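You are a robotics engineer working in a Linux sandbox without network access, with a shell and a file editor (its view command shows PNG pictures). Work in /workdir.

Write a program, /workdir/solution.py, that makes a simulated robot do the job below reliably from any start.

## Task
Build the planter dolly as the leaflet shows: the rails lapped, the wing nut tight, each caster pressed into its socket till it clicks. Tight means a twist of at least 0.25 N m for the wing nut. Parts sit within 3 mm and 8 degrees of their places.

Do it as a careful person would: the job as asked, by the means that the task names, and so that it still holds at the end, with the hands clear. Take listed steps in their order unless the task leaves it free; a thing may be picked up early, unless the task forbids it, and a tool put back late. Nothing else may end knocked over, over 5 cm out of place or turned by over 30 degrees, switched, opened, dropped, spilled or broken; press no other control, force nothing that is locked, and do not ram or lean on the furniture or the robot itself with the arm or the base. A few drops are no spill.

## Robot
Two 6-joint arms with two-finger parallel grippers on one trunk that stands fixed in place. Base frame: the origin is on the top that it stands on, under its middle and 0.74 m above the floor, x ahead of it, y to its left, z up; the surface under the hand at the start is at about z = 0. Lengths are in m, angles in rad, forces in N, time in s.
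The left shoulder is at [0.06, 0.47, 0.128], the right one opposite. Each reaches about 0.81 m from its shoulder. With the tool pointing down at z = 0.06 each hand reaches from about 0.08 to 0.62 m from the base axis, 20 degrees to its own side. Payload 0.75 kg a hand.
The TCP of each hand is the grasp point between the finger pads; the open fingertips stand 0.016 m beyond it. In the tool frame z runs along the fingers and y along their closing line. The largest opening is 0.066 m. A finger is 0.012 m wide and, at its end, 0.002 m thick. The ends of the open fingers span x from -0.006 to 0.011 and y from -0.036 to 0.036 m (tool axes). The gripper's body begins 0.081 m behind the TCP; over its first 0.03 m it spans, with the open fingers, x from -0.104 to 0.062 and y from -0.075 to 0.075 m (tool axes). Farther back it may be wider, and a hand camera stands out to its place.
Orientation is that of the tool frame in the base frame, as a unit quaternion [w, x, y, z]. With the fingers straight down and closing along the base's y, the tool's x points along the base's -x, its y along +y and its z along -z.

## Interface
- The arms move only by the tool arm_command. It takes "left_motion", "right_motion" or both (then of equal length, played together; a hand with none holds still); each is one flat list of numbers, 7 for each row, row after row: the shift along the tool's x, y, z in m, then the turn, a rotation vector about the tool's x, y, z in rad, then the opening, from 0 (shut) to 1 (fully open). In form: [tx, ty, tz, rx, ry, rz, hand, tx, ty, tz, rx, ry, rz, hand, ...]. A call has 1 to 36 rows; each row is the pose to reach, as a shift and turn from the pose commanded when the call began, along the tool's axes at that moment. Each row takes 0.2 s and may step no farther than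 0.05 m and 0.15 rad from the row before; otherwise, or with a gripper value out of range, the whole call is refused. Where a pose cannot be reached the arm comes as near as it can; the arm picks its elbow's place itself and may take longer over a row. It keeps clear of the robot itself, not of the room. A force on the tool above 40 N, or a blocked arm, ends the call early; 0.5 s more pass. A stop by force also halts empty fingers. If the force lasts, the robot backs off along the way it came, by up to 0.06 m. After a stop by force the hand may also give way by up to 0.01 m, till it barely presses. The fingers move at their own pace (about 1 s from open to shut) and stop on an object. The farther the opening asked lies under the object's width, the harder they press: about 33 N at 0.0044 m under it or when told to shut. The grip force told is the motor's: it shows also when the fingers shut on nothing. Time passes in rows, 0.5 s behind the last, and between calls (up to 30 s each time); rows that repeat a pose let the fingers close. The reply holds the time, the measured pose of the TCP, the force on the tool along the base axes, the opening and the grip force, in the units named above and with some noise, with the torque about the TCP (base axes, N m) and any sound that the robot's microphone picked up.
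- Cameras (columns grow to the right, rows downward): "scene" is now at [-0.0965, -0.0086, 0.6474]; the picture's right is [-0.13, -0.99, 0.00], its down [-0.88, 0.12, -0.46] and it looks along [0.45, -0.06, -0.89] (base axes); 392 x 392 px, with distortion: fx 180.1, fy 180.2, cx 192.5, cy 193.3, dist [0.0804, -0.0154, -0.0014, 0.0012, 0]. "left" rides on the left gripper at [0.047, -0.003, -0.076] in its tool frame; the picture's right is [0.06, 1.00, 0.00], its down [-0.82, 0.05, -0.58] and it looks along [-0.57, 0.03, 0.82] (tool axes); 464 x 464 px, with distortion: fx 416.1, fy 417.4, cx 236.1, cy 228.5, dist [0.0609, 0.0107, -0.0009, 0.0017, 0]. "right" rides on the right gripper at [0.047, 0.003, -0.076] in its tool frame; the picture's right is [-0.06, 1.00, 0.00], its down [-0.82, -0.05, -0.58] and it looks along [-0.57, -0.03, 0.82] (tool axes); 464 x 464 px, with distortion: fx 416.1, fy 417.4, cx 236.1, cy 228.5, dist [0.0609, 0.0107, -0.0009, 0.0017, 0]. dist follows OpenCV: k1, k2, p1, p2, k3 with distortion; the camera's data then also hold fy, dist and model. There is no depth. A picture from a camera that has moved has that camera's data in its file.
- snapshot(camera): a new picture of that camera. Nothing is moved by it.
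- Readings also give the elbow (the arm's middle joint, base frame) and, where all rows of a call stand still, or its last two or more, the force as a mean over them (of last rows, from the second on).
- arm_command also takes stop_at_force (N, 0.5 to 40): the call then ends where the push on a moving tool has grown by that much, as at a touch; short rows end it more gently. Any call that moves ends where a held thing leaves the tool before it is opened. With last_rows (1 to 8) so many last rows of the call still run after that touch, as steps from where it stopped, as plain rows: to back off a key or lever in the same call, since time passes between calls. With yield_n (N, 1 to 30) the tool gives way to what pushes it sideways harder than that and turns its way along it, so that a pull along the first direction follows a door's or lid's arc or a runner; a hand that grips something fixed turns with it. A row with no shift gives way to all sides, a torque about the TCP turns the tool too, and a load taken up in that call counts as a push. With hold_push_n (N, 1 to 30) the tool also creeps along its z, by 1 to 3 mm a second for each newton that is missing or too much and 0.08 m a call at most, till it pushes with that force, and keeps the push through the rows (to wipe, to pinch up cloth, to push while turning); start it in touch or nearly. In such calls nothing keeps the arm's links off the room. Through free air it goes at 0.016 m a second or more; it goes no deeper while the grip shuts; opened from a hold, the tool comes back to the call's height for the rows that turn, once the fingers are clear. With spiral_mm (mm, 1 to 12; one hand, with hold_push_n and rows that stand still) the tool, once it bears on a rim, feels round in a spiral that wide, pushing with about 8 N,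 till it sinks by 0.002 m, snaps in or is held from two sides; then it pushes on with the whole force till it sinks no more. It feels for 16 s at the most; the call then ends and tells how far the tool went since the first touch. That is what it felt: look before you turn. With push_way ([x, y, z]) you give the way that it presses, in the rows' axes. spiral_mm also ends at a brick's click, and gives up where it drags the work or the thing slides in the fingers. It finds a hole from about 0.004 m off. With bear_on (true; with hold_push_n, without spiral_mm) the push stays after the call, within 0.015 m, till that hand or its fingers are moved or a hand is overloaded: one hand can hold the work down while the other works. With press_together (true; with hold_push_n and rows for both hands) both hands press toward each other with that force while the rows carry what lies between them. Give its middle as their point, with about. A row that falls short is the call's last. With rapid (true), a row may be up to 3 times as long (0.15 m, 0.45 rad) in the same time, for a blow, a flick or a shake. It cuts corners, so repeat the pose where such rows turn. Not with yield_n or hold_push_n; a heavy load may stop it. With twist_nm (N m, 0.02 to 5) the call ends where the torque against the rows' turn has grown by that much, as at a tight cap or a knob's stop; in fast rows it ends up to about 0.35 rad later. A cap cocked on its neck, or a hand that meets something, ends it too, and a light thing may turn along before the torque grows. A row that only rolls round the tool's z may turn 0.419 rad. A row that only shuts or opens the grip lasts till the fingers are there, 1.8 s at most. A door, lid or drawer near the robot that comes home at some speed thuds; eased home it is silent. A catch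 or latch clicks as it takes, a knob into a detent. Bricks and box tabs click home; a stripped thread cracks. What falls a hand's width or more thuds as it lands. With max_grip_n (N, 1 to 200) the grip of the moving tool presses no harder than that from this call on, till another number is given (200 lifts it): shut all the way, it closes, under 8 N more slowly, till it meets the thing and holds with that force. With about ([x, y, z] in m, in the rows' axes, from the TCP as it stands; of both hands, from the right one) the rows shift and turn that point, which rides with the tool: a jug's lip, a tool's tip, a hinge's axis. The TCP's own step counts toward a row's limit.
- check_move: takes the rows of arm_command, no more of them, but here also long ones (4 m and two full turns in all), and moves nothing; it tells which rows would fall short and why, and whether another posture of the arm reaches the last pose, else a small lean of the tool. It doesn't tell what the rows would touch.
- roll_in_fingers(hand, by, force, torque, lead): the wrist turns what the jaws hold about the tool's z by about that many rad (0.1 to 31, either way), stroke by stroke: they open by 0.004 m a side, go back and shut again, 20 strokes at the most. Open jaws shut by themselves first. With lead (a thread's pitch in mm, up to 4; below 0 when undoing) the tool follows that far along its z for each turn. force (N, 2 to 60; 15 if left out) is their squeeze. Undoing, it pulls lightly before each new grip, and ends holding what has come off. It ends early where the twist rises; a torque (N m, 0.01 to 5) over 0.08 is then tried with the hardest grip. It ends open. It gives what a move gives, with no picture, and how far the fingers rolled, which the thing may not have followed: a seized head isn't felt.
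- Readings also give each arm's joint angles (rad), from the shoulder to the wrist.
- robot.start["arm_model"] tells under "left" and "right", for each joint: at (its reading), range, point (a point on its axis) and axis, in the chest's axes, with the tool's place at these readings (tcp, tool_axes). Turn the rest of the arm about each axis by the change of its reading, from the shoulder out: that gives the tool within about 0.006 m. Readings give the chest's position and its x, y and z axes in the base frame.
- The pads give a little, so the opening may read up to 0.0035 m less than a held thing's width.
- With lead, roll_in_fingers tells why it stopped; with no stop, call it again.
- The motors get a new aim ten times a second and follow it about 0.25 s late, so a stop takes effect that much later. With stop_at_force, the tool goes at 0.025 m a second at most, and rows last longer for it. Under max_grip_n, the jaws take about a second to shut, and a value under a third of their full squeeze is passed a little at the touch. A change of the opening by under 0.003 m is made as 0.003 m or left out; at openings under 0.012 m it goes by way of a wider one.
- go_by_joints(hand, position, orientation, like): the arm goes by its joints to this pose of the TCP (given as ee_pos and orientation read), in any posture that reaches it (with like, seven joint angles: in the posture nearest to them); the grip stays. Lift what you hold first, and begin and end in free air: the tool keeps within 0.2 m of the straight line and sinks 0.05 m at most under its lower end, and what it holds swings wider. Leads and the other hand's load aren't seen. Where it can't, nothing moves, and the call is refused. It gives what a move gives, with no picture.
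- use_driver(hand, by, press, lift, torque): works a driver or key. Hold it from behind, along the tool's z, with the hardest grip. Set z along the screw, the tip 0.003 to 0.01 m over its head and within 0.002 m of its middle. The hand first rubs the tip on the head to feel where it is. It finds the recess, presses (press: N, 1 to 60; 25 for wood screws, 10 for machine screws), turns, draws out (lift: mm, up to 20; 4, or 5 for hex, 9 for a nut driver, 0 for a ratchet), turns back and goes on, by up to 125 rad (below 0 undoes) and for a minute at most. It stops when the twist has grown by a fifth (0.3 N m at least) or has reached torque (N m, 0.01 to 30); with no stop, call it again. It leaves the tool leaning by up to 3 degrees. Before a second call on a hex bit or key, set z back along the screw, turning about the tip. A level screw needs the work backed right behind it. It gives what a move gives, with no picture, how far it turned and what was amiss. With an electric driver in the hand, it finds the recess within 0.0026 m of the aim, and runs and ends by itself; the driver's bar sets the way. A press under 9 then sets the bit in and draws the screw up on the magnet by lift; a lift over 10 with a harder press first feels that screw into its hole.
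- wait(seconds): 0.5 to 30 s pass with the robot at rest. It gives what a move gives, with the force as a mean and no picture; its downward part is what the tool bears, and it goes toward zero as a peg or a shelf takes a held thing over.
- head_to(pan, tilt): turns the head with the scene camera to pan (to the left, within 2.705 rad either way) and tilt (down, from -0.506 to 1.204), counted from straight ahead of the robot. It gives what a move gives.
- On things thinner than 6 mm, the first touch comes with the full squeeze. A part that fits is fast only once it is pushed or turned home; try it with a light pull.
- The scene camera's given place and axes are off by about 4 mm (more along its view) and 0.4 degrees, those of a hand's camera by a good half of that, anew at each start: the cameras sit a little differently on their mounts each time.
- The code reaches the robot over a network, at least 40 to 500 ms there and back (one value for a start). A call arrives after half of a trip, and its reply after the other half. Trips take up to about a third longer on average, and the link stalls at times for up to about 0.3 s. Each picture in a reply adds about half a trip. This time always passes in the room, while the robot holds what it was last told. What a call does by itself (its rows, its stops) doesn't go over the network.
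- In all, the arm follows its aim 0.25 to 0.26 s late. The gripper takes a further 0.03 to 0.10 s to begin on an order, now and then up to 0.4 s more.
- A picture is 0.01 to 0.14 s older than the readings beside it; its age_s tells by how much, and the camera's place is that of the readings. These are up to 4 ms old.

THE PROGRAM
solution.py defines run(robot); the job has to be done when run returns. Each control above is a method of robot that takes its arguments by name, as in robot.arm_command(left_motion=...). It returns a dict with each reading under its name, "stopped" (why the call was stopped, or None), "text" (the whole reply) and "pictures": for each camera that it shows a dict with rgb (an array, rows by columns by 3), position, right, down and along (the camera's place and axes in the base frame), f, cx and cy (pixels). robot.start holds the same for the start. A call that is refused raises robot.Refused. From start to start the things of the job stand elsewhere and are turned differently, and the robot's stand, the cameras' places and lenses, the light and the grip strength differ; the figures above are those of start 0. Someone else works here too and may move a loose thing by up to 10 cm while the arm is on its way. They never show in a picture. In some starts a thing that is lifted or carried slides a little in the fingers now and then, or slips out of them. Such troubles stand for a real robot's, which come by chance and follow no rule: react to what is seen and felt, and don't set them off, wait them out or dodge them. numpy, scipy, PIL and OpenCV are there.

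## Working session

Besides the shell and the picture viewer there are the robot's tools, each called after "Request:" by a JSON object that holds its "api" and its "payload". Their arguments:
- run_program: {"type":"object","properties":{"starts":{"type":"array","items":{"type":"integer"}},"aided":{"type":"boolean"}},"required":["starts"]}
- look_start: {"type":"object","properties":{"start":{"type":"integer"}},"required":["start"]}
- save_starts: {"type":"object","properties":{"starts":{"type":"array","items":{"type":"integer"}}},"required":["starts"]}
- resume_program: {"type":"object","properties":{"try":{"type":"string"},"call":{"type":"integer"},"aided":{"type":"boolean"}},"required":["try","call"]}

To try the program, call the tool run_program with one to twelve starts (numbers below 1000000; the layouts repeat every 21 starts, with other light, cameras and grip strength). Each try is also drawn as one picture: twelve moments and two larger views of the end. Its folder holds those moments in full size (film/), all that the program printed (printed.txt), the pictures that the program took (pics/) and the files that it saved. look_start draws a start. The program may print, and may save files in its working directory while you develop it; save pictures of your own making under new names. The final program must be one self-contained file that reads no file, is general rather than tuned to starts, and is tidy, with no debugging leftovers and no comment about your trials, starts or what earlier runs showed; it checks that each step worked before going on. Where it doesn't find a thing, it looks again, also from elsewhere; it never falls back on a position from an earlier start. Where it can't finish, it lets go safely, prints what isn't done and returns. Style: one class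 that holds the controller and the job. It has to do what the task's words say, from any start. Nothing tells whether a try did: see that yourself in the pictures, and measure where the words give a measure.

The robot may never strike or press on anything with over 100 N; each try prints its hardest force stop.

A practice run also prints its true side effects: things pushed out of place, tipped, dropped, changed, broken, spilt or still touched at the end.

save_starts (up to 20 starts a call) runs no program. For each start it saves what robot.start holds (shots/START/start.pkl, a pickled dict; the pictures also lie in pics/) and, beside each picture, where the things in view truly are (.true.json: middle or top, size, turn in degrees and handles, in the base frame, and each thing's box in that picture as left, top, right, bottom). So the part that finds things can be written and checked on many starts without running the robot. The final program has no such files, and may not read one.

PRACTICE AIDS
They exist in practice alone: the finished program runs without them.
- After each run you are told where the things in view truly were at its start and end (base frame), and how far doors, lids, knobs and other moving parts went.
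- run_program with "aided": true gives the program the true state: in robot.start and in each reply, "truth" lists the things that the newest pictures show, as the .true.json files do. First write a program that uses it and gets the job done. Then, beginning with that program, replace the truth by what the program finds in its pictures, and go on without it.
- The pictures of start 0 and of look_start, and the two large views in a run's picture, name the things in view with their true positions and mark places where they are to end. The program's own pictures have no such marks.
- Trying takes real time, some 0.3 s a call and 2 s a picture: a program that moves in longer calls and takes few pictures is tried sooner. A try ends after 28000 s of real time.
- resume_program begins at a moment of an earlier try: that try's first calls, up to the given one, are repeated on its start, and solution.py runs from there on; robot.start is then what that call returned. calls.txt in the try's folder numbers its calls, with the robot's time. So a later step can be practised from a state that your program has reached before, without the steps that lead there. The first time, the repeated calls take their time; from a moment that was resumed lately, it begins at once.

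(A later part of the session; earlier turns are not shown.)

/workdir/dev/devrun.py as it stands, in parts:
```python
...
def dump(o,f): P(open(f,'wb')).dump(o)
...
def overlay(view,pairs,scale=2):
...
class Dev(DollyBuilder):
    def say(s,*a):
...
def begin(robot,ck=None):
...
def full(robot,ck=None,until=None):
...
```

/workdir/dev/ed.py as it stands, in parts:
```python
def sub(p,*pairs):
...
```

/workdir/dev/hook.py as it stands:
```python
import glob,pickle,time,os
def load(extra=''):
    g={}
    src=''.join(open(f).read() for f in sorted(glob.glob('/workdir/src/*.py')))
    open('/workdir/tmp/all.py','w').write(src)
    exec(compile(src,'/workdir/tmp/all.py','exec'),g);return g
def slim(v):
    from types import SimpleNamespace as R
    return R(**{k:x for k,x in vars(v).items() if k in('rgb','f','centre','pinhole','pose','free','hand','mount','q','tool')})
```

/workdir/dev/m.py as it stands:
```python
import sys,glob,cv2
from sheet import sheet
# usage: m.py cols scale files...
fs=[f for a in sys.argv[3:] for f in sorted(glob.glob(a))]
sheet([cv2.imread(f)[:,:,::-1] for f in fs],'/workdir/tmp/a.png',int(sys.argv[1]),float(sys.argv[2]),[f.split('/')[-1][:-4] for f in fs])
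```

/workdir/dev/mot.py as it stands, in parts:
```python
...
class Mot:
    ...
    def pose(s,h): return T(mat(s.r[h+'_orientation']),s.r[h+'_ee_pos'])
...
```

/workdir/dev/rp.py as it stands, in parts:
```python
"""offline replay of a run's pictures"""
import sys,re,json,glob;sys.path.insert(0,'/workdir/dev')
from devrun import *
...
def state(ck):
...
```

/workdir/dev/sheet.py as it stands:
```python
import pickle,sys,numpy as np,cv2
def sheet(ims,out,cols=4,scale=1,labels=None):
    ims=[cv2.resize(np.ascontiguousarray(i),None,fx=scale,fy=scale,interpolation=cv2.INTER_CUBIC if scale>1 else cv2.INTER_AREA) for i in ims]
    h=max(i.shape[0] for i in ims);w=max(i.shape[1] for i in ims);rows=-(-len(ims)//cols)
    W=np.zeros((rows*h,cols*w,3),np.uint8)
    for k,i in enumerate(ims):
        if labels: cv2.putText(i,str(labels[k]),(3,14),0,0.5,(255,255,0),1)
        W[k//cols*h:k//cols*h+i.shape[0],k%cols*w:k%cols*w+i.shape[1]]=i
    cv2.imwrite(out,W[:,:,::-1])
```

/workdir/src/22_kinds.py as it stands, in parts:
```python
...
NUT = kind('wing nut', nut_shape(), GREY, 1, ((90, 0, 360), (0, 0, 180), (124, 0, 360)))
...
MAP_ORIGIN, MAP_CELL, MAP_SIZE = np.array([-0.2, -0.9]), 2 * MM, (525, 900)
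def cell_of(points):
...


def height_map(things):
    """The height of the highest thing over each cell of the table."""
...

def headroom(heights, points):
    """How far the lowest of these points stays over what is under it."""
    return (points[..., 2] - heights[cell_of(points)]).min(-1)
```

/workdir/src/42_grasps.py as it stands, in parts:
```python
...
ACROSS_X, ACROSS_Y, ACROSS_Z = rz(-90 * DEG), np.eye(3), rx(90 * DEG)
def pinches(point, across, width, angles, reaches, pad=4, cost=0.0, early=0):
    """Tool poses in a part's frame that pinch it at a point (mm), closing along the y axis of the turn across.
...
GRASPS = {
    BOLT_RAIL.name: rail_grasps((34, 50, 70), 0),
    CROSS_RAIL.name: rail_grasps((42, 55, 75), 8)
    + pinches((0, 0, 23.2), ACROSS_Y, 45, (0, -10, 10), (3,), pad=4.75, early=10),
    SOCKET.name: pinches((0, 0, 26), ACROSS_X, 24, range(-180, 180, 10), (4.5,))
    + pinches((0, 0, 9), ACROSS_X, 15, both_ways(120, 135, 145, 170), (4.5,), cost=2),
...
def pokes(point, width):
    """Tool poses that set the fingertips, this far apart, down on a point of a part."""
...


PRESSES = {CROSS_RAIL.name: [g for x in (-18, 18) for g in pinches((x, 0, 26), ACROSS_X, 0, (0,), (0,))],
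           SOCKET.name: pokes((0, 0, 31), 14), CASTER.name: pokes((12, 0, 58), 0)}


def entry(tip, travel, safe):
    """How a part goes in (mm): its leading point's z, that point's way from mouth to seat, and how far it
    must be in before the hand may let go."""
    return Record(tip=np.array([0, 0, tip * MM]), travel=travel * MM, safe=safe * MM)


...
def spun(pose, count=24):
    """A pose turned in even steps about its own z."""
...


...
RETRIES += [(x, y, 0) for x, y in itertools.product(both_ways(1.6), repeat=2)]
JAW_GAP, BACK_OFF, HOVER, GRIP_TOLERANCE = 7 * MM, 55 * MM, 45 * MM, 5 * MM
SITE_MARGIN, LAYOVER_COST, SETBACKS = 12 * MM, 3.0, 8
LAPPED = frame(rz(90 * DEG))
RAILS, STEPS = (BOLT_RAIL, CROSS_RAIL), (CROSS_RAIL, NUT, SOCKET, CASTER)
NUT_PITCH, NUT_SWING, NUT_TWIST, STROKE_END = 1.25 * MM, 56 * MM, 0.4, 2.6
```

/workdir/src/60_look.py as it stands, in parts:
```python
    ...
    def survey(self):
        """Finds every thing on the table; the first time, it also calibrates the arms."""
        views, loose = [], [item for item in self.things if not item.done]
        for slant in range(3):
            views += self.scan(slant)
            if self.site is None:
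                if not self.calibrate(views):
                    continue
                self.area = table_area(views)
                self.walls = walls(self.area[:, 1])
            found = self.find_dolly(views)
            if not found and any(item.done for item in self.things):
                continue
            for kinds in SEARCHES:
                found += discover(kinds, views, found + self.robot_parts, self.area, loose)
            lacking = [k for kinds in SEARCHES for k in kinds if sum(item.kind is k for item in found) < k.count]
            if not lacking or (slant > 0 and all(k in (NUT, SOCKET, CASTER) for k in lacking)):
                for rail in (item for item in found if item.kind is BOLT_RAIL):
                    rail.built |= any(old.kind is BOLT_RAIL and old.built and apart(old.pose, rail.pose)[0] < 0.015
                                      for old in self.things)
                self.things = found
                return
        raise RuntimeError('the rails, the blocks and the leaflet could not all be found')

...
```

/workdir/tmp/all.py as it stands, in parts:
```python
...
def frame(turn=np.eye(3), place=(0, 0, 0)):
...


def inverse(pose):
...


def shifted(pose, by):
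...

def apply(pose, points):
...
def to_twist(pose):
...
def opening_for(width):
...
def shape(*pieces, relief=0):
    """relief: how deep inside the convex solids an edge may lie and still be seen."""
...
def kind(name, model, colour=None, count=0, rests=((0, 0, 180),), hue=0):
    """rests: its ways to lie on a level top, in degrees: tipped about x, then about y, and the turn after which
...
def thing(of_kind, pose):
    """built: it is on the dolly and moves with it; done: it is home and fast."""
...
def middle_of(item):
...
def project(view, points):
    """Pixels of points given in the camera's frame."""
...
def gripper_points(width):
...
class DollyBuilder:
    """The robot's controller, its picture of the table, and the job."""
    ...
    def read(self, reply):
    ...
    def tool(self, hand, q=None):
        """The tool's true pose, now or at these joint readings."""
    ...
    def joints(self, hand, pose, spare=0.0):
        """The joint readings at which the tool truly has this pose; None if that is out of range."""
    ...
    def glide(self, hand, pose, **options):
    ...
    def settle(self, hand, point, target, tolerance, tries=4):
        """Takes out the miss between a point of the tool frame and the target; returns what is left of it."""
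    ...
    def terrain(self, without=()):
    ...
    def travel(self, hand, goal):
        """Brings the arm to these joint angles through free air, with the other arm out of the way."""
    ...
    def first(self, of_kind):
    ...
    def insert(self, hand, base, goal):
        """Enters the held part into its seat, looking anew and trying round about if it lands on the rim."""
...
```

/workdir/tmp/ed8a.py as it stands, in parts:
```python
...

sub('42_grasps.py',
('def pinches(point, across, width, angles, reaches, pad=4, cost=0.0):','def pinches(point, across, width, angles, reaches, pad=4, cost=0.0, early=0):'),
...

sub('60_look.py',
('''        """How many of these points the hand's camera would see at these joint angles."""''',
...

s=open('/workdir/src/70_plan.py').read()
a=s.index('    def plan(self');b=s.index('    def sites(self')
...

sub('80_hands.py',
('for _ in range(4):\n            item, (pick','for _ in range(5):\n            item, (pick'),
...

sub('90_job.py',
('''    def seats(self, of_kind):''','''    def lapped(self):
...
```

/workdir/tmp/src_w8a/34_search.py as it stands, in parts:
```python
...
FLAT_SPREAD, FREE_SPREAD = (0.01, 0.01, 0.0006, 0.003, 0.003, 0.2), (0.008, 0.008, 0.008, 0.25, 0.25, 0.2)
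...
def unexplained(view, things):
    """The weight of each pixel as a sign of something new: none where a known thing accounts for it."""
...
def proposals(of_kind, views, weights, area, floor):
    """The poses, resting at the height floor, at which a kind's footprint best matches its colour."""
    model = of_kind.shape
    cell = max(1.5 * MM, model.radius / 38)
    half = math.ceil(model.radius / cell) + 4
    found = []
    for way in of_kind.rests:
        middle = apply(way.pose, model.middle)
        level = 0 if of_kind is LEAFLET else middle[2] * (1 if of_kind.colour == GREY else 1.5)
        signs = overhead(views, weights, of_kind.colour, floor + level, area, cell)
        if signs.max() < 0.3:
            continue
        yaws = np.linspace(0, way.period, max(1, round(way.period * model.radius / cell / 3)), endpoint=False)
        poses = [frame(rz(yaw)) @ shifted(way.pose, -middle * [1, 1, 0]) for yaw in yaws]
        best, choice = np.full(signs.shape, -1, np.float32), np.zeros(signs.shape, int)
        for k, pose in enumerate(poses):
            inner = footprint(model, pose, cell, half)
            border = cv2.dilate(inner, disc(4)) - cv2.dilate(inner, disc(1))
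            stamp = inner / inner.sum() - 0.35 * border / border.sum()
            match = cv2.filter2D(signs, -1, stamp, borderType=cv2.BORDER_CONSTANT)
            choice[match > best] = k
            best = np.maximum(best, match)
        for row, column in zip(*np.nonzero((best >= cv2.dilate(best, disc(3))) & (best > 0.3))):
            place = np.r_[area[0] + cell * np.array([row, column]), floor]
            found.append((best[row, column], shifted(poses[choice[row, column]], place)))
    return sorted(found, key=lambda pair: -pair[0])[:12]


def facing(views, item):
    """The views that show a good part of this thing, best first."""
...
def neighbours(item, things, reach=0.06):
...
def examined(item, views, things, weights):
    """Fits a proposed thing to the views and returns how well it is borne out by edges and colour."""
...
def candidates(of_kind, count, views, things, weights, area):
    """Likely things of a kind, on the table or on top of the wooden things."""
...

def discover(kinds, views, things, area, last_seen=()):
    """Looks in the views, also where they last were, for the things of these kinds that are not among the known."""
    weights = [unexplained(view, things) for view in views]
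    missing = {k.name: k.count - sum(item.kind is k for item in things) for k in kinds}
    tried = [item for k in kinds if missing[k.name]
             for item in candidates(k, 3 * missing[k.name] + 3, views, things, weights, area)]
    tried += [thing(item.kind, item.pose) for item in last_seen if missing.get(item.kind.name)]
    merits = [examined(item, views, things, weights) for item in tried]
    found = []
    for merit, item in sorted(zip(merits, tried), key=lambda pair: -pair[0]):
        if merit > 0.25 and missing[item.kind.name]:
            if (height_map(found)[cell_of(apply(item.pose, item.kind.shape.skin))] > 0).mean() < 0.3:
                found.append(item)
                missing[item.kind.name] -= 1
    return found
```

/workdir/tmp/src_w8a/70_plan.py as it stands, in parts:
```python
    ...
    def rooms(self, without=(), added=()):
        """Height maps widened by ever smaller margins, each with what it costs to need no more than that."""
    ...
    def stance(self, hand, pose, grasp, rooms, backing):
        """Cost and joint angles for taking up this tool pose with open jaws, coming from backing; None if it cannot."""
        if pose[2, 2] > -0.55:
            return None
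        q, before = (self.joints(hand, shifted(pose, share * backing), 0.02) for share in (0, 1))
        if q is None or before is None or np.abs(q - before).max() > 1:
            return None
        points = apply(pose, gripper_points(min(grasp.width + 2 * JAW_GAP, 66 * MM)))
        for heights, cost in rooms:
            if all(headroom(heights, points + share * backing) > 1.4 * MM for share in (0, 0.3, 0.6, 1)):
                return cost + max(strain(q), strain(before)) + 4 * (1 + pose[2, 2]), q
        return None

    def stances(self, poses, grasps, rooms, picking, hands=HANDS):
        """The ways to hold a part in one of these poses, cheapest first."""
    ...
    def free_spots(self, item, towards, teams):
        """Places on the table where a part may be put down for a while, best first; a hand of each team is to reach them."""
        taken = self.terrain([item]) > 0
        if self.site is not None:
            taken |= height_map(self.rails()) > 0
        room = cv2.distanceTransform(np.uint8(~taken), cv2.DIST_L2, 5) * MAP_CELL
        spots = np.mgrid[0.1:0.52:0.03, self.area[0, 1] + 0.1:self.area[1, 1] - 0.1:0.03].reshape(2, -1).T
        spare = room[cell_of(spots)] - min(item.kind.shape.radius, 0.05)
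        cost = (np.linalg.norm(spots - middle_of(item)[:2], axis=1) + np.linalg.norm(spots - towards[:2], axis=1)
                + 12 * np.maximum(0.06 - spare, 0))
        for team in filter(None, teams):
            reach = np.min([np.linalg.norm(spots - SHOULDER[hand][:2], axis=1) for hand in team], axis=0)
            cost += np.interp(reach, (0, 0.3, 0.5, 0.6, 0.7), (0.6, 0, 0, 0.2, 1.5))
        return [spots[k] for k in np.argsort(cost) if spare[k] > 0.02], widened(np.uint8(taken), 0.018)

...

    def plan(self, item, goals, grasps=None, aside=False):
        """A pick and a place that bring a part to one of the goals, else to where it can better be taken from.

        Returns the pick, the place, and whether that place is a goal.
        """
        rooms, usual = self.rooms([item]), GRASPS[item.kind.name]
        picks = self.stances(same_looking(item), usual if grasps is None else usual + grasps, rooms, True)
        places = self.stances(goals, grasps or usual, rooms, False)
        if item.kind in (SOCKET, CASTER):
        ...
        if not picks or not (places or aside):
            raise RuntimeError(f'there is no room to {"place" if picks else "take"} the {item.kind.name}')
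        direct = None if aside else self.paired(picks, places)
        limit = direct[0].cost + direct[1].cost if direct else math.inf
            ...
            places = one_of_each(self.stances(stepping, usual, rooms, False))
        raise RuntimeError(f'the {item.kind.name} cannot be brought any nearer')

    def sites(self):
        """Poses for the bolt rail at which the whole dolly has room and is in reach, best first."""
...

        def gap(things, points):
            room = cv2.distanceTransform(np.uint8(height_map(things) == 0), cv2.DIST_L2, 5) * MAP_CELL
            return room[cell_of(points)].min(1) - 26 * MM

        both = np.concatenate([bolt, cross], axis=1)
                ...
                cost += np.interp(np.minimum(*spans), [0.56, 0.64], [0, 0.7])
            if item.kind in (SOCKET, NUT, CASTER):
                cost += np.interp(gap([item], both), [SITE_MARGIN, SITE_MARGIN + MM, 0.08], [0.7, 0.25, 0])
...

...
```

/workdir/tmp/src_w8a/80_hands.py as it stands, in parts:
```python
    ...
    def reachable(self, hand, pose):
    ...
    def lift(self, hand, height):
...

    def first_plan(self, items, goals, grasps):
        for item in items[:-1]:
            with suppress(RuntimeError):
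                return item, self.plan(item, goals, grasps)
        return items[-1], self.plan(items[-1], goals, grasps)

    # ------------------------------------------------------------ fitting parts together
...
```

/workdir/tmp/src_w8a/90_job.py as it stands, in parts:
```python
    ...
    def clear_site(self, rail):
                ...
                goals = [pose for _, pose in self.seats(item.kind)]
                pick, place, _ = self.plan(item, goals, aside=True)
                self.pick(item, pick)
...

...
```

View /workdir/tmp/a.png

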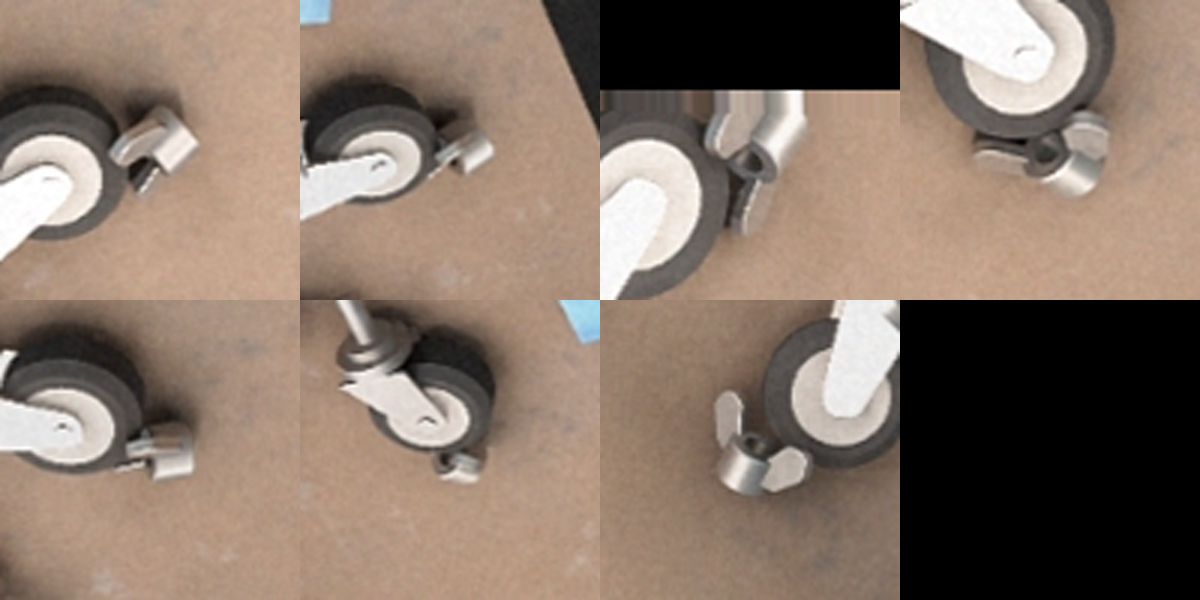

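```bash
cd /workdir; cat > /tmp/e.py <<'E'
import sys;sys.path.insert(0,'/workdir/dev')
from ed import sub
sub('34_search.py',("""def discover(kinds, views, things, area, last_seen=()):
    \"\"\"Looks in the views, also where they last were, for the things of these kinds that are not among the known.\"\"\"
""","""def leaning(item, views, things):
    \"\"\"The thing at about this place, in whichever attitude suits the edges in the views best.\"\"\"
    model, middle = item.kind.shape, middle_of(item)
    chosen, others, floor = facing(views, item)[:3], neighbours(item, things), apply(item.pose, model.corners)[:, 2].min()
    fits = []
    for turn in Rotation.random(60 if item.kind is SOCKET else 300, 0).as_matrix():
        place = np.r_[(middle - turn @ model.middle)[:2], floor - (model.corners @ turn[2]).min()]
        fits.append(fit(model, frame(turn, place), chosen, frame(place=middle), FREE_SPREAD, others))
    return thing(item.kind, max(fits, key=lambda found: found.score).pose)


def discover(kinds, views, things, area, last_seen=(), askew=False):
    \"\"\"Looks in the views, also where they last were, for the things of these kinds that are not among the known.

    askew: they are taken to lean on something rather than to lie in one of their usual ways.
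    \"\"\"
"""),
("""    tried += [thing(item.kind""","""    if askew:
        tried = [leaning(item, views, things) for k, item in enumerate(tried)
                 if all(np.linalg.norm(middle_of(item) - middle_of(other)) > 12 * MM for other in tried[:k])]
    tried += [thing(item.kind"""),
("(best > 0.3))","(best > 0.15))"))
sub('60_look.py',("""            lacking = [k for kinds""","""            for of_kind in SMALL_PARTS if slant > 0 else ():
                found += discover([of_kind], views, found + self.robot_parts, self.area, askew=True)
            lacking = [k for kinds"""),("all(k in (NUT, SOCKET, CASTER) for k in lacking)","all(k in SMALL_PARTS for k in lacking)"))
sub('70_plan.py',("if item.kind in (SOCKET, NUT, CASTER):","if item.kind in SMALL_PARTS:"))
sub('42_grasps.py',("RAILS, STEPS = (BOLT_RAIL, CROSS_RAIL), (CROSS_RAIL, NUT, SOCKET, CASTER)","RAILS, SMALL_PARTS, STEPS = (BOLT_RAIL, CROSS_RAIL), (SOCKET, CASTER, NUT), (CROSS_RAIL, NUT, SOCKET, CASTER)"))
E
python3 /tmp/e.py; cat > dev/h5.py <<'E'
from rp import *
run='045_start18';b=state(run+'/ck389.pkl');V=pickle.load(open('/workdir/tmp/V18.pkl','rb'))
things=b.things+b.robot_parts
for VV in (V[:22],V):
  w=[unexplained(v,things) for v in VV];C=candidates(NUT,6,VV,things,w,b.area)
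  for k,it in enumerate(C):
    if any(np.linalg.norm(middle_of(it)-middle_of(o))<.012 for o in C[:k]): continue
    t=time.time();n=leaning(it,VV,things);m=examined(n,VV,things,w);print(middle_of(it)*1000,middle_of(n)*1000,n.pose[:3,2],'%.2f'%m,'%.0f s'%(time.time()-t))
F=discover([NUT],V,things,b.area,askew=True);n=F[0];b.things.append(n)
ims=[]
for v in facing(V,n)[:4]:
    im=overlay(v,[(NUT.shape,n.pose,(0,255,0))],3);x,y=(project(v,apply(inverse(v.pose),middle_of(n)))*3).astype(int);ims.append(np.pad(im,((150,150),(150,150),(0,0)))[y:y+300,x:x+300])
sheet(ims,'/workdir/tmp/a.png',4,1)
print([(w.hand,round(w.cost,1),w.grasp.width) for w in b.stances([n.pose],GRASPS[NUT.name],b.rooms([n]),True)])
E
cd dev; python3 h5.py
```

```text
[ 126.5  -166.     11.45] [ 130.46 -165.5    11.02] [0.88 0.38 0.29] 0.39 11 s
[ 68.   623.    11.45] [ 67.63 628.82  20.6 ] [-0.01  0.92  0.4 ] 0.22 2 s
[ 86.   623.    11.45] [ 86.28 619.29  18.73] [ 0.92  0.16 -0.34] 0.15 2 s
[101.   623.    11.45] [101.12 629.04  20.54] [-0.02  0.92  0.4 ] 0.22 2 s
[116.   623.    11.45] [116.43 629.24  20.37] [-0.01  0.92  0.4 ] 0.21 2 s
[ 126.5  -166.     11.45] [ 131.05 -164.93   11.23] [0.88 0.29 0.37] 0.43 11 s
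[ 162.5  -508.     11.45] [ 159.22 -503.63    6.42] [-1.   -0.02 -0.08] 0.21 6 s
[ 608.   -316.     11.45] [ 606.65 -312.7     8.25] [-0.05  0.97  0.25] 0.19 7 s
[ 621.5  -323.5    11.45] [ 621.8  -320.68   10.12] [-0.12 -0.13 -0.98] 0.17 6 s
[]
```

View /workdir/tmp/a.png

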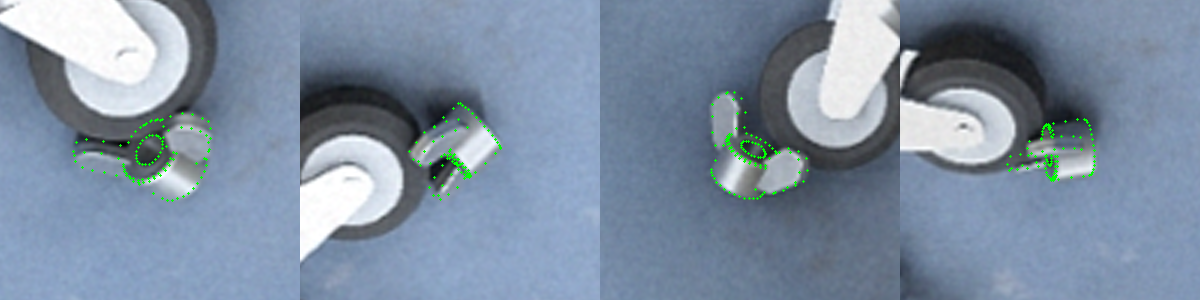

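```bash
cd /workdir; cat > /tmp/e.py <<'E'
import sys;sys.path.insert(0,'/workdir/dev')
from ed import sub
sub('34_search.py',("if merit > 0.25 and missing","if merit > (0.3 if askew else 0.25) and missing"))
sub('22_kinds.py',("""def headroom(""","""def free_room(heights):
    \"\"\"For each cell, how far away the nearest thing is.\"\"\"
    return cv2.distanceTransform(np.uint8(heights == 0), cv2.DIST_L2, 5) * MAP_CELL


def headroom("""))
sub('70_plan.py',("""        room = cv2.distanceTransform(np.uint8(~taken), cv2.DIST_L2, 5) * MAP_CELL
""",""),("spare = room[cell_of(spots)]","spare = free_room(taken)[cell_of(spots)]"),
("""            room = cv2.distanceTransform(np.uint8(height_map(things) == 0), cv2.DIST_L2, 5) * MAP_CELL
            return room[cell_of(points)].min(1) - 26 * MM
""","""            return free_room(height_map(things))[cell_of(points)].min(1) - 26 * MM
"""),
("""    def sites(self):""","""    def sweeps(self, item):
        \"\"\"The ways for the fingertips to push a part along the table: (cost, hand, first pose, last pose).\"\"\"
        around, beside, room = self.rooms(), self.rooms([item]), free_room(self.terrain([item]))
        points, middle = apply(item.pose, item.kind.shape.skin), middle_of(item)
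        for way in spun(frame(place=(*middle[:2], max(points[:, 2].min(), 0) + 5 * MM))):
            ahead, local = way[:3, 0], apply(inverse(way), points)
            touch = local[np.abs(local[:, 1]) < 9 * MM, 0].min(initial=0)
            gaps = np.array([room[cell_of(points + ahead * SWEEP * share)] for share in (0.3, 0.6, 1)])
            merit = 100 * min(gaps[-1].min(), 0.03) - 60 * (gaps == 0).mean()
            merit -= 10 * max(np.linalg.norm(middle + ahead * SWEEP - self.site[:3, 3]), 0.25)
            for hand, grasp in itertools.product(HANDS, SWEEPS):
                start, end = (shifted(way @ grasp.pose, ahead * (touch + by)) for by in (-25 * MM, SWEEP))
                ways = (self.stance(hand, start, grasp, around, UP * HOVER),
                        self.stance(hand, end, grasp, beside, (start - end)[:3, 3]))
                if all(ways):
                    yield (ways[0][0] + ways[1][0]) / 2 + grasp.cost - merit, hand, start, end

    def sites(self):"""))
sub('42_grasps.py',("""def entry(""","""SWEEPS = pinches((0, 0, 0), ACROSS_Y, 0, (0, 20, -20), (0,)) + pinches((0, 0, 0), ACROSS_X, 0, (0, 20, -20), (0,), cost=1)


def entry("""),("""pokes((12, 0, 58), 0)}


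""","""pokes((12, 0, 58), 0)}
"""),("JAW_GAP, BACK_OFF, HOVER, GRIP_TOLERANCE = 7 * MM, 55 * MM, 45 * MM, 5 * MM","JAW_GAP, BACK_OFF, HOVER, SWEEP, GRIP_TOLERANCE = 7 * MM, 55 * MM, 45 * MM, 35 * MM, 5 * MM"))
sub('80_hands.py',("""    def first_plan(self, items, goals, grasps):
        for item in items[:-1]:
            with suppress(RuntimeError):
                return item, self.plan(item, goals, grasps)
        return items[-1], self.plan(items[-1], goals, grasps)
""","""    def first_plan(self, items, goals, grasps=None, aside=False):
        \"\"\"The first of these parts that can be moved, with its plan. If none can, one is swept to another spot.\"\"\"
        for item in items:
            legs = self.plan(item, goals, grasps, aside)
            if legs:
                return item, legs
        self.dislodge(items[0])
        raise RuntimeError(f'there was no way to move the {items[0].kind.name} from where it lay')

    def dislodge(self, item):
        \"\"\"Pushes a part a little way out from where the fingers cannot get round it.\"\"\"
        for _, hand, start, end in sorted(self.sweeps(item), key=lambda sweep: sweep[0])[:1]:
            self.arms[hand].opening = opening_for(8 * MM)
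            self.travel(hand, self.reachable(hand, shifted(start, UP * HOVER)))
            self.glide(hand, shifted(start, UP * 6 * MM))
            self.settle(hand, np.zeros(3), start[:3, 3], 1.5 * MM, 2)
            self.glide(hand, end, stride=5 * MM)
            self.lift(hand, HOVER)
"""))
sub('70_plan.py',("""            raise RuntimeError(f'there is no room to {"place" if picks else "take"} the {item.kind.name}')
""","""            return None
"""),("""        raise RuntimeError(f'the {item.kind.name} cannot be brought any nearer')
""","""        return None
"""),("def plan(self, item, goals, grasps=None, aside=False):","def plan(self, item, goals, grasps, aside):"),
("Returns the pick, the place, and whether that place is a goal.","Returns the pick, the place, and whether that place is a goal; None if there is no way."))
sub('90_job.py',("pick, place, _ = self.plan(item, goals, aside=True)","_, (pick, place, _) = self.first_plan([item], goals, aside=True)"))
E
python3 /tmp/e.py; cat > solution.py <<'E'
import sys; sys.path.insert(0,'/workdir/dev')
from devrun import *
def run(robot):
    b=begin(robot,'045_start18/ck389.pkl')
    V=pickle.load(open('/workdir/tmp/V18.pkl','rb'))
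    b.things+=discover([NUT],V,b.things+b.robot_parts,b.area,askew=True)
    dump({k:v for k,v in vars(b).items() if k!='robot'},'/workdir/tmp/ck389.pkl')
    full(robot,'../tmp/ck389.pkl',until=NUT)
E
```

```text
(no output)
```

Request:
{"api": "resume_program", "payload": {"try": "runs/045_start18", "call": 389, "aided": true}}

```text
start 18: the program ran to its end; ended at 1797 s after 485 calls; force stops 1, the hardest at 44 N; side effects: none; picture: runs/046_start18/film.png
truly, at the start (base frame, m): bolt rail middle [0.375, -0.012, 0.02], turned 45.0 degrees; cross rail middle [0.2, 0.195, 0.013], turned -90.0 degrees; caster socket middle [0.317, 0.368, 0.016], turned -95.0 degrees; caster socket middle [0.128, 0.047, 0.016], turned -87.0 degrees; caster socket middle [0.231, 0.406, 0.016], turned 133.0 degrees; caster socket middle [0.105, 0.259, 0.016], turned 58.0 degrees; wing nut middle [0.11, -0.293, 0.009], turned -25.0 degrees; stem caster middle [0.162, -0.062, 0.013], turned 85.0 degrees; stem caster middle [0.174, -0.173, 0.013], turned -94.0 degrees; stem caster middle [0.475, -0.209, 0.013], turned 123.0 degrees; stem caster middle [0.35, -0.183, 0.013], turned 90.0 degrees; socket block middle [0.28, 0.225, 0.013], turned -90.0 degrees; caster block middle [0.215, -0.315, 0.018], turned -90.0 degrees; caster block middle [0.32, -0.355, 0.018], turned -90.0 degrees; leaflet middle [0.683, -0.114, 0.133], turned -89.0 degrees
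truly, at the end (base frame, m): bolt rail middle [0.291, -0.011, 0.02], turned 55.0 degrees; cross rail middle [0.291, -0.011, 0.013], turned -36.0 degrees; caster socket middle [0.317, 0.368, 0.016], turned -95.0 degrees; caster socket middle [0.128, 0.047, 0.016], turned -87.0 degrees; caster socket middle [0.231, 0.406, 0.016], turned 133.0 degrees; caster socket middle [0.105, 0.259, 0.016], turned 58.0 degrees; wing nut middle [0.124, -0.166, 0.012], turned -88.0 degrees; stem caster middle [0.162, -0.062, 0.013], turned 85.0 degrees; stem caster middle [0.174, -0.173, 0.013], turned -95.0 degrees; stem caster middle [0.475, -0.209, 0.013], turned 123.0 degrees; stem caster middle [0.35, -0.183, 0.013], turned 90.0 degrees; caster block middle [0.32, -0.355, 0.018], turned -90.0 degrees; caster block middle [0.215, -0.315, 0.018], turned -90.0 degrees; socket block middle [0.28, 0.225, 0.013], turned -90.0 degrees
Setback: there was no way to move the wing nut from where it lay
Setback: there was no way to move the wing nut from where it lay
Setback: there was no way to move the wing nut from where it lay
Setback: there was no way to move the wing nut from where it lay
Setback: there was no way to move the wing nut from where it lay
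Setback: there was no way to move the wing nut from where it lay
Setback: there was no way to move the wing nut from where it lay
Setback: there was no way to move the wing nut from where it lay
Not fitted: 1 x wing nut, 4 x socket, 4 x caster
#874 END t=1797 cpu=183
```

```bash
cd /workdir; cat > dev/h6.py <<'E'
from rp import *
b=state('../tmp/ck389.pkl');n=b.first(NUT);print(middle_of(n),b.site[:3,3])
t=time.time();S=sorted(b.sweeps(n),key=lambda s:s[0]);print(len(S),time.time()-t)
for s in S[:8]: print(round(s[0],1),s[1],s[2][:3,3],s[3][:3,3],s[2][:3,2])
around,beside=b.rooms(),b.rooms([n])
for way in spun(frame(place=(*middle_of(n)[:2],.005)),8):
    for g in SWEEPS[:2]:
        p=shifted(way@g.pose,-way[:3,0]*.04);pts=apply(p,gripper_points(.014))
        print(way[:2,0],b.joints('right',p) is not None,[round(headroom(h,pts)*1000,1) for h,_ in around])
E
cd dev; python3 h6.py
```

```text
[ 0.13 -0.16  0.01] [ 0.3  -0.01  0.  ]
0 0.26854610443115234
[1. 0.] True [np.float64(5.0), np.float64(5.0), np.float64(5.0)]
[1. 0.] True [np.float64(5.0), np.float64(5.0), np.float64(5.0)]
[0.71 0.71] True [np.float64(5.0), np.float64(5.0), np.float64(5.0)]
[0.71 0.71] True [np.float64(5.0), np.float64(5.0), np.float64(5.0)]
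[0. 1.] True [np.float64(-11.5), np.float64(-6.2), np.float64(-1.7)]
[0. 1.] True [np.float64(-11.9), np.float64(-7.0), np.float64(-1.7)]
[-0.71  0.71] True [np.float64(-22.3), np.float64(-20.6), np.float64(-17.4)]
[-0.71  0.71] True [np.float64(-22.3), np.float64(-20.6), np.float64(-17.4)]
[-1.  0.] True [np.float64(-22.3), np.float64(-22.3), np.float64(-22.3)]
[-1.  0.] True [np.float64(-22.3), np.float64(-22.3), np.float64(-22.3)]
[-0.71 -0.71] True [np.float64(-17.4), np.float64(-17.3), np.float64(-12.9)]
[-0.71 -0.71] True [np.float64(-17.4), np.float64(-17.4), np.float64(-15.5)]
[-0. -1.] True [np.float64(5.0), np.float64(5.0), np.float64(5.0)]
[-0. -1.] True [np.float64(5.0), np.float64(5.0), np.float64(5.0)]
[ 0.71 -0.71] True [np.float64(5.0), np.float64(5.0), np.float64(5.0)]
[ 0.71 -0.71] True [np.float64(-568.2), np.float64(-568.2), np.float64(-568.2)]
```

```bash
cd /workdir; cat > /tmp/e.py <<'E'
import sys;sys.path.insert(0,'/workdir/dev')
from ed import sub
sub('70_plan.py',("""        around, beside, room = self.rooms(), self.rooms([item]), free_room(self.terrain([item]))
""","""        around, room = self.rooms(), free_room(self.terrain([item]))
        beside = self.rooms([item] + [other for other in self.things if other.kind in SMALL_PARTS and not other.built])
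"""))
sub('42_grasps.py',("""SWEEPS = pinches((0, 0, 0), ACROSS_Y, 0, (0, 20, -20), (0,)) + pinches((0, 0, 0), ACROSS_X, 0, (0, 20, -20), (0,), cost=1)
""","""SWEEPS = [grasp for y in (0, 6, -6) for across, cost in ((ACROSS_Y, 0), (ACROSS_X, 1))
          for grasp in pinches((0, y, 0), across, 0, (0, 25, -25), (0,), cost=cost + abs(y) / 8)]
"""))
E
python3 /tmp/e.py; cd dev; python3 h6.py | head -10
```

```text
[ 0.13 -0.16  0.01] [ 0.3  -0.01  0.  ]
407 0.7200117111206055
1.8 right [ 0.14 -0.12  0.02] [ 0.13 -0.18  0.02] [ 0.  0. -1.]
2.2 right [ 0.15 -0.11  0.02] [ 0.13 -0.17  0.02] [-0.11 -0.41 -0.91]
2.2 right [ 0.15 -0.12  0.02] [ 0.12 -0.17  0.02] [ 0.  0. -1.]
2.4 right [ 0.16 -0.12  0.02] [ 0.13 -0.18  0.02] [ 0.  0. -1.]
2.5 left [ 0.14 -0.12  0.02] [ 0.13 -0.18  0.02] [-0.11 -0.41 -0.91]
2.6 right [ 0.14 -0.12  0.02] [ 0.12 -0.18  0.02] [ 0.  0. -1.]
2.6 right [ 0.15 -0.11  0.02] [ 0.12 -0.17  0.02] [-0.21 -0.37 -0.91]
2.7 left [ 0.15 -0.11  0.02] [ 0.13 -0.17  0.02] [-0.11 -0.41 -0.91]
```

Request:
{"api": "resume_program", "payload": {"try": "runs/045_start18", "call": 389, "aided": true}}

```text
start 18: the program ran to its end; ended at 1501 s after 333 calls; force stops 0; side effects: none; picture: runs/047_start18/film.png
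truly, at the start (base frame, m): bolt rail middle [0.375, -0.012, 0.02], turned 45.0 degrees; cross rail middle [0.2, 0.195, 0.013], turned -90.0 degrees; caster socket middle [0.317, 0.368, 0.016], turned -95.0 degrees; caster socket middle [0.128, 0.047, 0.016], turned -87.0 degrees; caster socket middle [0.231, 0.406, 0.016], turned 133.0 degrees; caster socket middle [0.105, 0.259, 0.016], turned 58.0 degrees; wing nut middle [0.11, -0.293, 0.009], turned -25.0 degrees; stem caster middle [0.162, -0.062, 0.013], turned 85.0 degrees; stem caster middle [0.174, -0.173, 0.013], turned -94.0 degrees; stem caster middle [0.475, -0.209, 0.013], turned 123.0 degrees; stem caster middle [0.35, -0.183, 0.013], turned 90.0 degrees; socket block middle [0.28, 0.225, 0.013], turned -90.0 degrees; caster block middle [0.215, -0.315, 0.018], turned -90.0 degrees; caster block middle [0.32, -0.355, 0.018], turned -90.0 degrees; leaflet middle [0.683, -0.114, 0.133], turned -89.0 degrees
truly, at the end (base frame, m): bolt rail middle [0.294, -0.012, 0.02], turned 42.0 degrees; cross rail middle [0.294, -0.012, 0.013], turned -48.0 degrees; caster socket middle [0.317, 0.368, 0.016], turned -95.0 degrees; caster socket middle [0.128, 0.047, 0.016], turned -87.0 degrees; caster socket middle [0.231, 0.406, 0.016], turned 133.0 degrees; caster socket middle [0.105, 0.259, 0.016], turned 58.0 degrees; wing nut middle [0.294, -0.012, 0.038], turned -157.0 degrees; stem caster middle [0.157, -0.058, 0.013], turned 89.0 degrees; stem caster middle [0.179, -0.174, 0.013], turned -80.0 degrees; stem caster middle [0.475, -0.209, 0.013], turned 123.0 degrees; stem caster middle [0.35, -0.183, 0.013], turned 90.0 degrees; caster block middle [0.32, -0.355, 0.018], turned -90.0 degrees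; caster block middle [0.215, -0.315, 0.018], turned -90.0 degrees; socket block middle [0.28, 0.225, 0.013], turned -90.0 degrees
Setback: there was no way to move the wing nut from where it lay
Setback: the fingers missed the wing nut
Not fitted: 4 x socket, 4 x caster
#722 END t=1501 cpu=103
```

```bash
cd /workdir; grep -v " feed \| stroke \| settle " runs/047_start18/detail.txt | sed 's/survey.*\((.win.*\)/survey \1/' | cut -c1-200 | head -32; python3 dev/m.py 4 0.42 $(ls runs/047_start18/v*.jpg | head -8)
```

```text
#466 survey ('win', [130, -195, 9])]
#466 CK  t=915
#469 sighted wing nut score 0.31/0.17 seen 138 0.897 [[ 0.8 -0.1 -0.1] mm [ 0. -0. -7.] deg]
#474 shut right [[-1.6  1.2 -4.2] mm [-0.4 -0.4  0.2] deg] 15.400
#545 survey ('win', [83, -208, 9])]
#545 CK  t=1073
#548 sighted wing nut score 0.46/0.43 seen 108 0.975 [[ 0.3 -0.1 -0.1] mm [-0. -0. -1.] deg]
#555 shut right [[-3.5 -0.5 -2.1] mm [ 0.1 -0.4 -0. ] deg] 12.500
#558 held wing nut score 0.44/0.38 seen 85 [[-4.9  0.4  4. ] mm [ 0.2 16.  -1. ] deg]
#560 down right [[0.6 0.9 0.1] mm [-0.   0.4 -0.1] deg]
#565 sighted wing nut score 0.53/0.51 seen 140 0.845 [[-0.2  0.  -0.6] mm [-0.   0.  -0.1] deg]
#571 shut right [[-0.3  0.2 -0.2] mm [-0.3  0.4 -0.4] deg] 39.800
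#574 held wing nut score 0.58/0.47 seen 175 [[-0.5 -0.2 -0.1] mm [ 0.4  0.1 -0.2] deg]
#578 down right [[-0.7 -1.1  4.8] mm [-1.1 -0.  -0.6] deg]
#583 sighted wing nut score 0.54/0.50 seen 142 0.968 [[ 0.1 -0.6  0.1] mm [ 0.   0.  -0.2] deg]
#589 shut right [[-0.2 -0.1  0.5] mm [0.2 0.4 0.2] deg] 16.700
#592 held wing nut score 0.54/0.45 seen 151 [[-0.  -0.2 -0.8] mm [ 0.1 -0.8 -0.1] deg]
#592 sighted bolt rail score 0.69/0.63 seen 134 0.944 [[ 0.8  0.7 -0.2] mm [-0.   0.  -0.1] deg]
#607 insert wing nut 0 0 6.449 -0.232
#607 CK  t=1177
#613 sighted lapped rails score 0.65/0.57 seen 232 0.997 [[0.7 0.6 0.5] mm [0.  0.  0.3] deg]
#613 sighted wing nut score 0.57/0.50 seen 208 0.982 [[-0.1  0.3  0.1] mm [ 0.  -0.   1.1] deg]
#615 shut right [[ 0.3 -0.1 -0.3] mm [-0.1  0.2  1.2] deg] 16.700
#621 sighted lapped rails score 0.69/0.62 seen 232 0.999 [[ 0.  -0.5  0.7] mm [ 0.   0.  -0.2] deg]
#621 sighted wing nut score 0.57/0.52 seen 202 0.988 [[-0.2  0.2  0.1] mm [ 0.  -0.   0.1] deg]
#622 shut right [[-1.2 -0.2 -0.7] mm [-0.  -0.2 -0. ] deg] 16.700
#628 sighted lapped rails score 0.69/0.63 seen 239 0.999 [[ 0.3  0.3 -0.1] mm [0. 0. 0.] deg]
#628 sighted wing nut score 0.59/0.54 seen 200 0.988 [[0.2 0.2 0. ] mm [ 0.  -0.   0.6] deg]
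#629 shut right [[-0.6  0.9 -0.3] mm [-0.  -0.1  0.5] deg] 16.700
#635 sighted lapped rails score 0.64/0.56 seen 234 0.999 [[-0.7 -0.3  0.8] mm [ 0.   0.  -0.1] deg]
#635 sighted wing nut score 0.59/0.55 seen 199 0.962 [[-0.2  0.2  0.1] mm [ 0.  -0.   0.3] deg]
#637 shut right [[-0.7  0.1 -0.7] mm [-0.  -0.1  0.1] deg] 16.700
```

View /workdir/tmp/a.png

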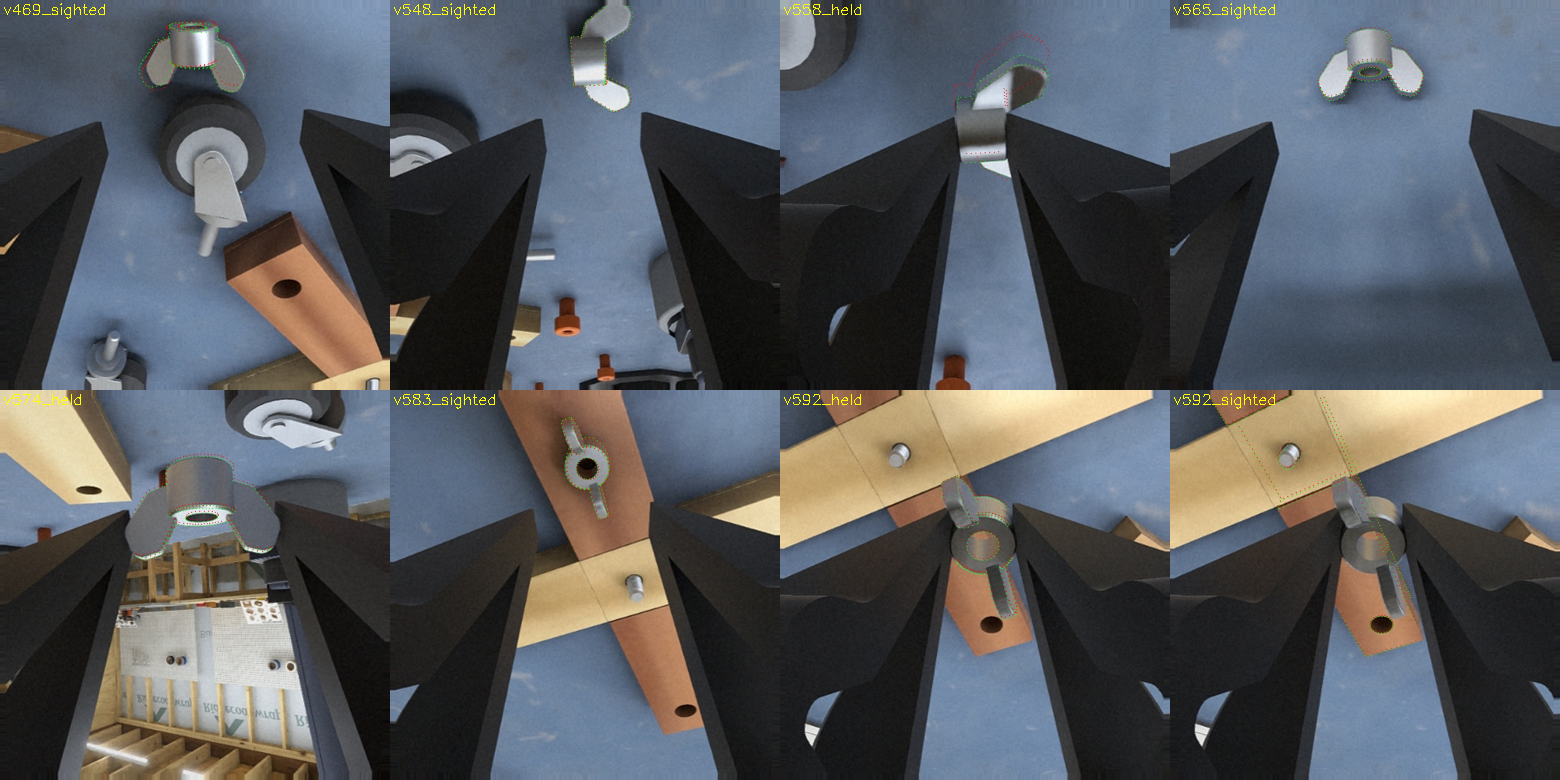

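```bash
cd /workdir; cat >> dev/devrun.py <<'E'
def butter(p,most=4):
    """practice only: let go of carried things now and then"""
    rng=np.random.default_rng(int(os.getcwd().split('start')[-1].split('/')[0])+int(time.time())%1000 if 'start' in os.getcwd() else None);S=Record(armed=False,n=0)
    def pick(s,item,way):
        DollyBuilder.pick(s,item,way);S.armed=rng.random()<p and S.n<most
    def send(s,hand,poses,**o):
        arm=s.arms[hand]
        if S.armed and arm.held and len(poses)>4:
            S.armed=False;S.n+=1;k=int(rng.integers(2,len(poses)-1));wide=opening_for(arm.width+.012)
            rows=[float(v) for i,pose in enumerate(poses[:k+3]) for v in (*to_twist(pose),wide if i>=k else arm.opening)]
            s.read(s.robot.arm_command(**{f'{hand}_motion':rows}));arm.play=np.zeros(6);s.say('DROP',arm.held.kind.name,s.tool(hand)[:3,3]*1000);poses=[np.eye(4)];o={}
        DollyBuilder.send(s,hand,poses,**o)
    Dev.pick=pick;Dev.send=send
E
cat > solution.py <<'E'
import sys; sys.path.insert(0,'/workdir/dev')
from devrun import *
def run(robot): butter(0.25);full(robot)
E
cp -r src tmp/src_w9a
```

```text
(no output)
```

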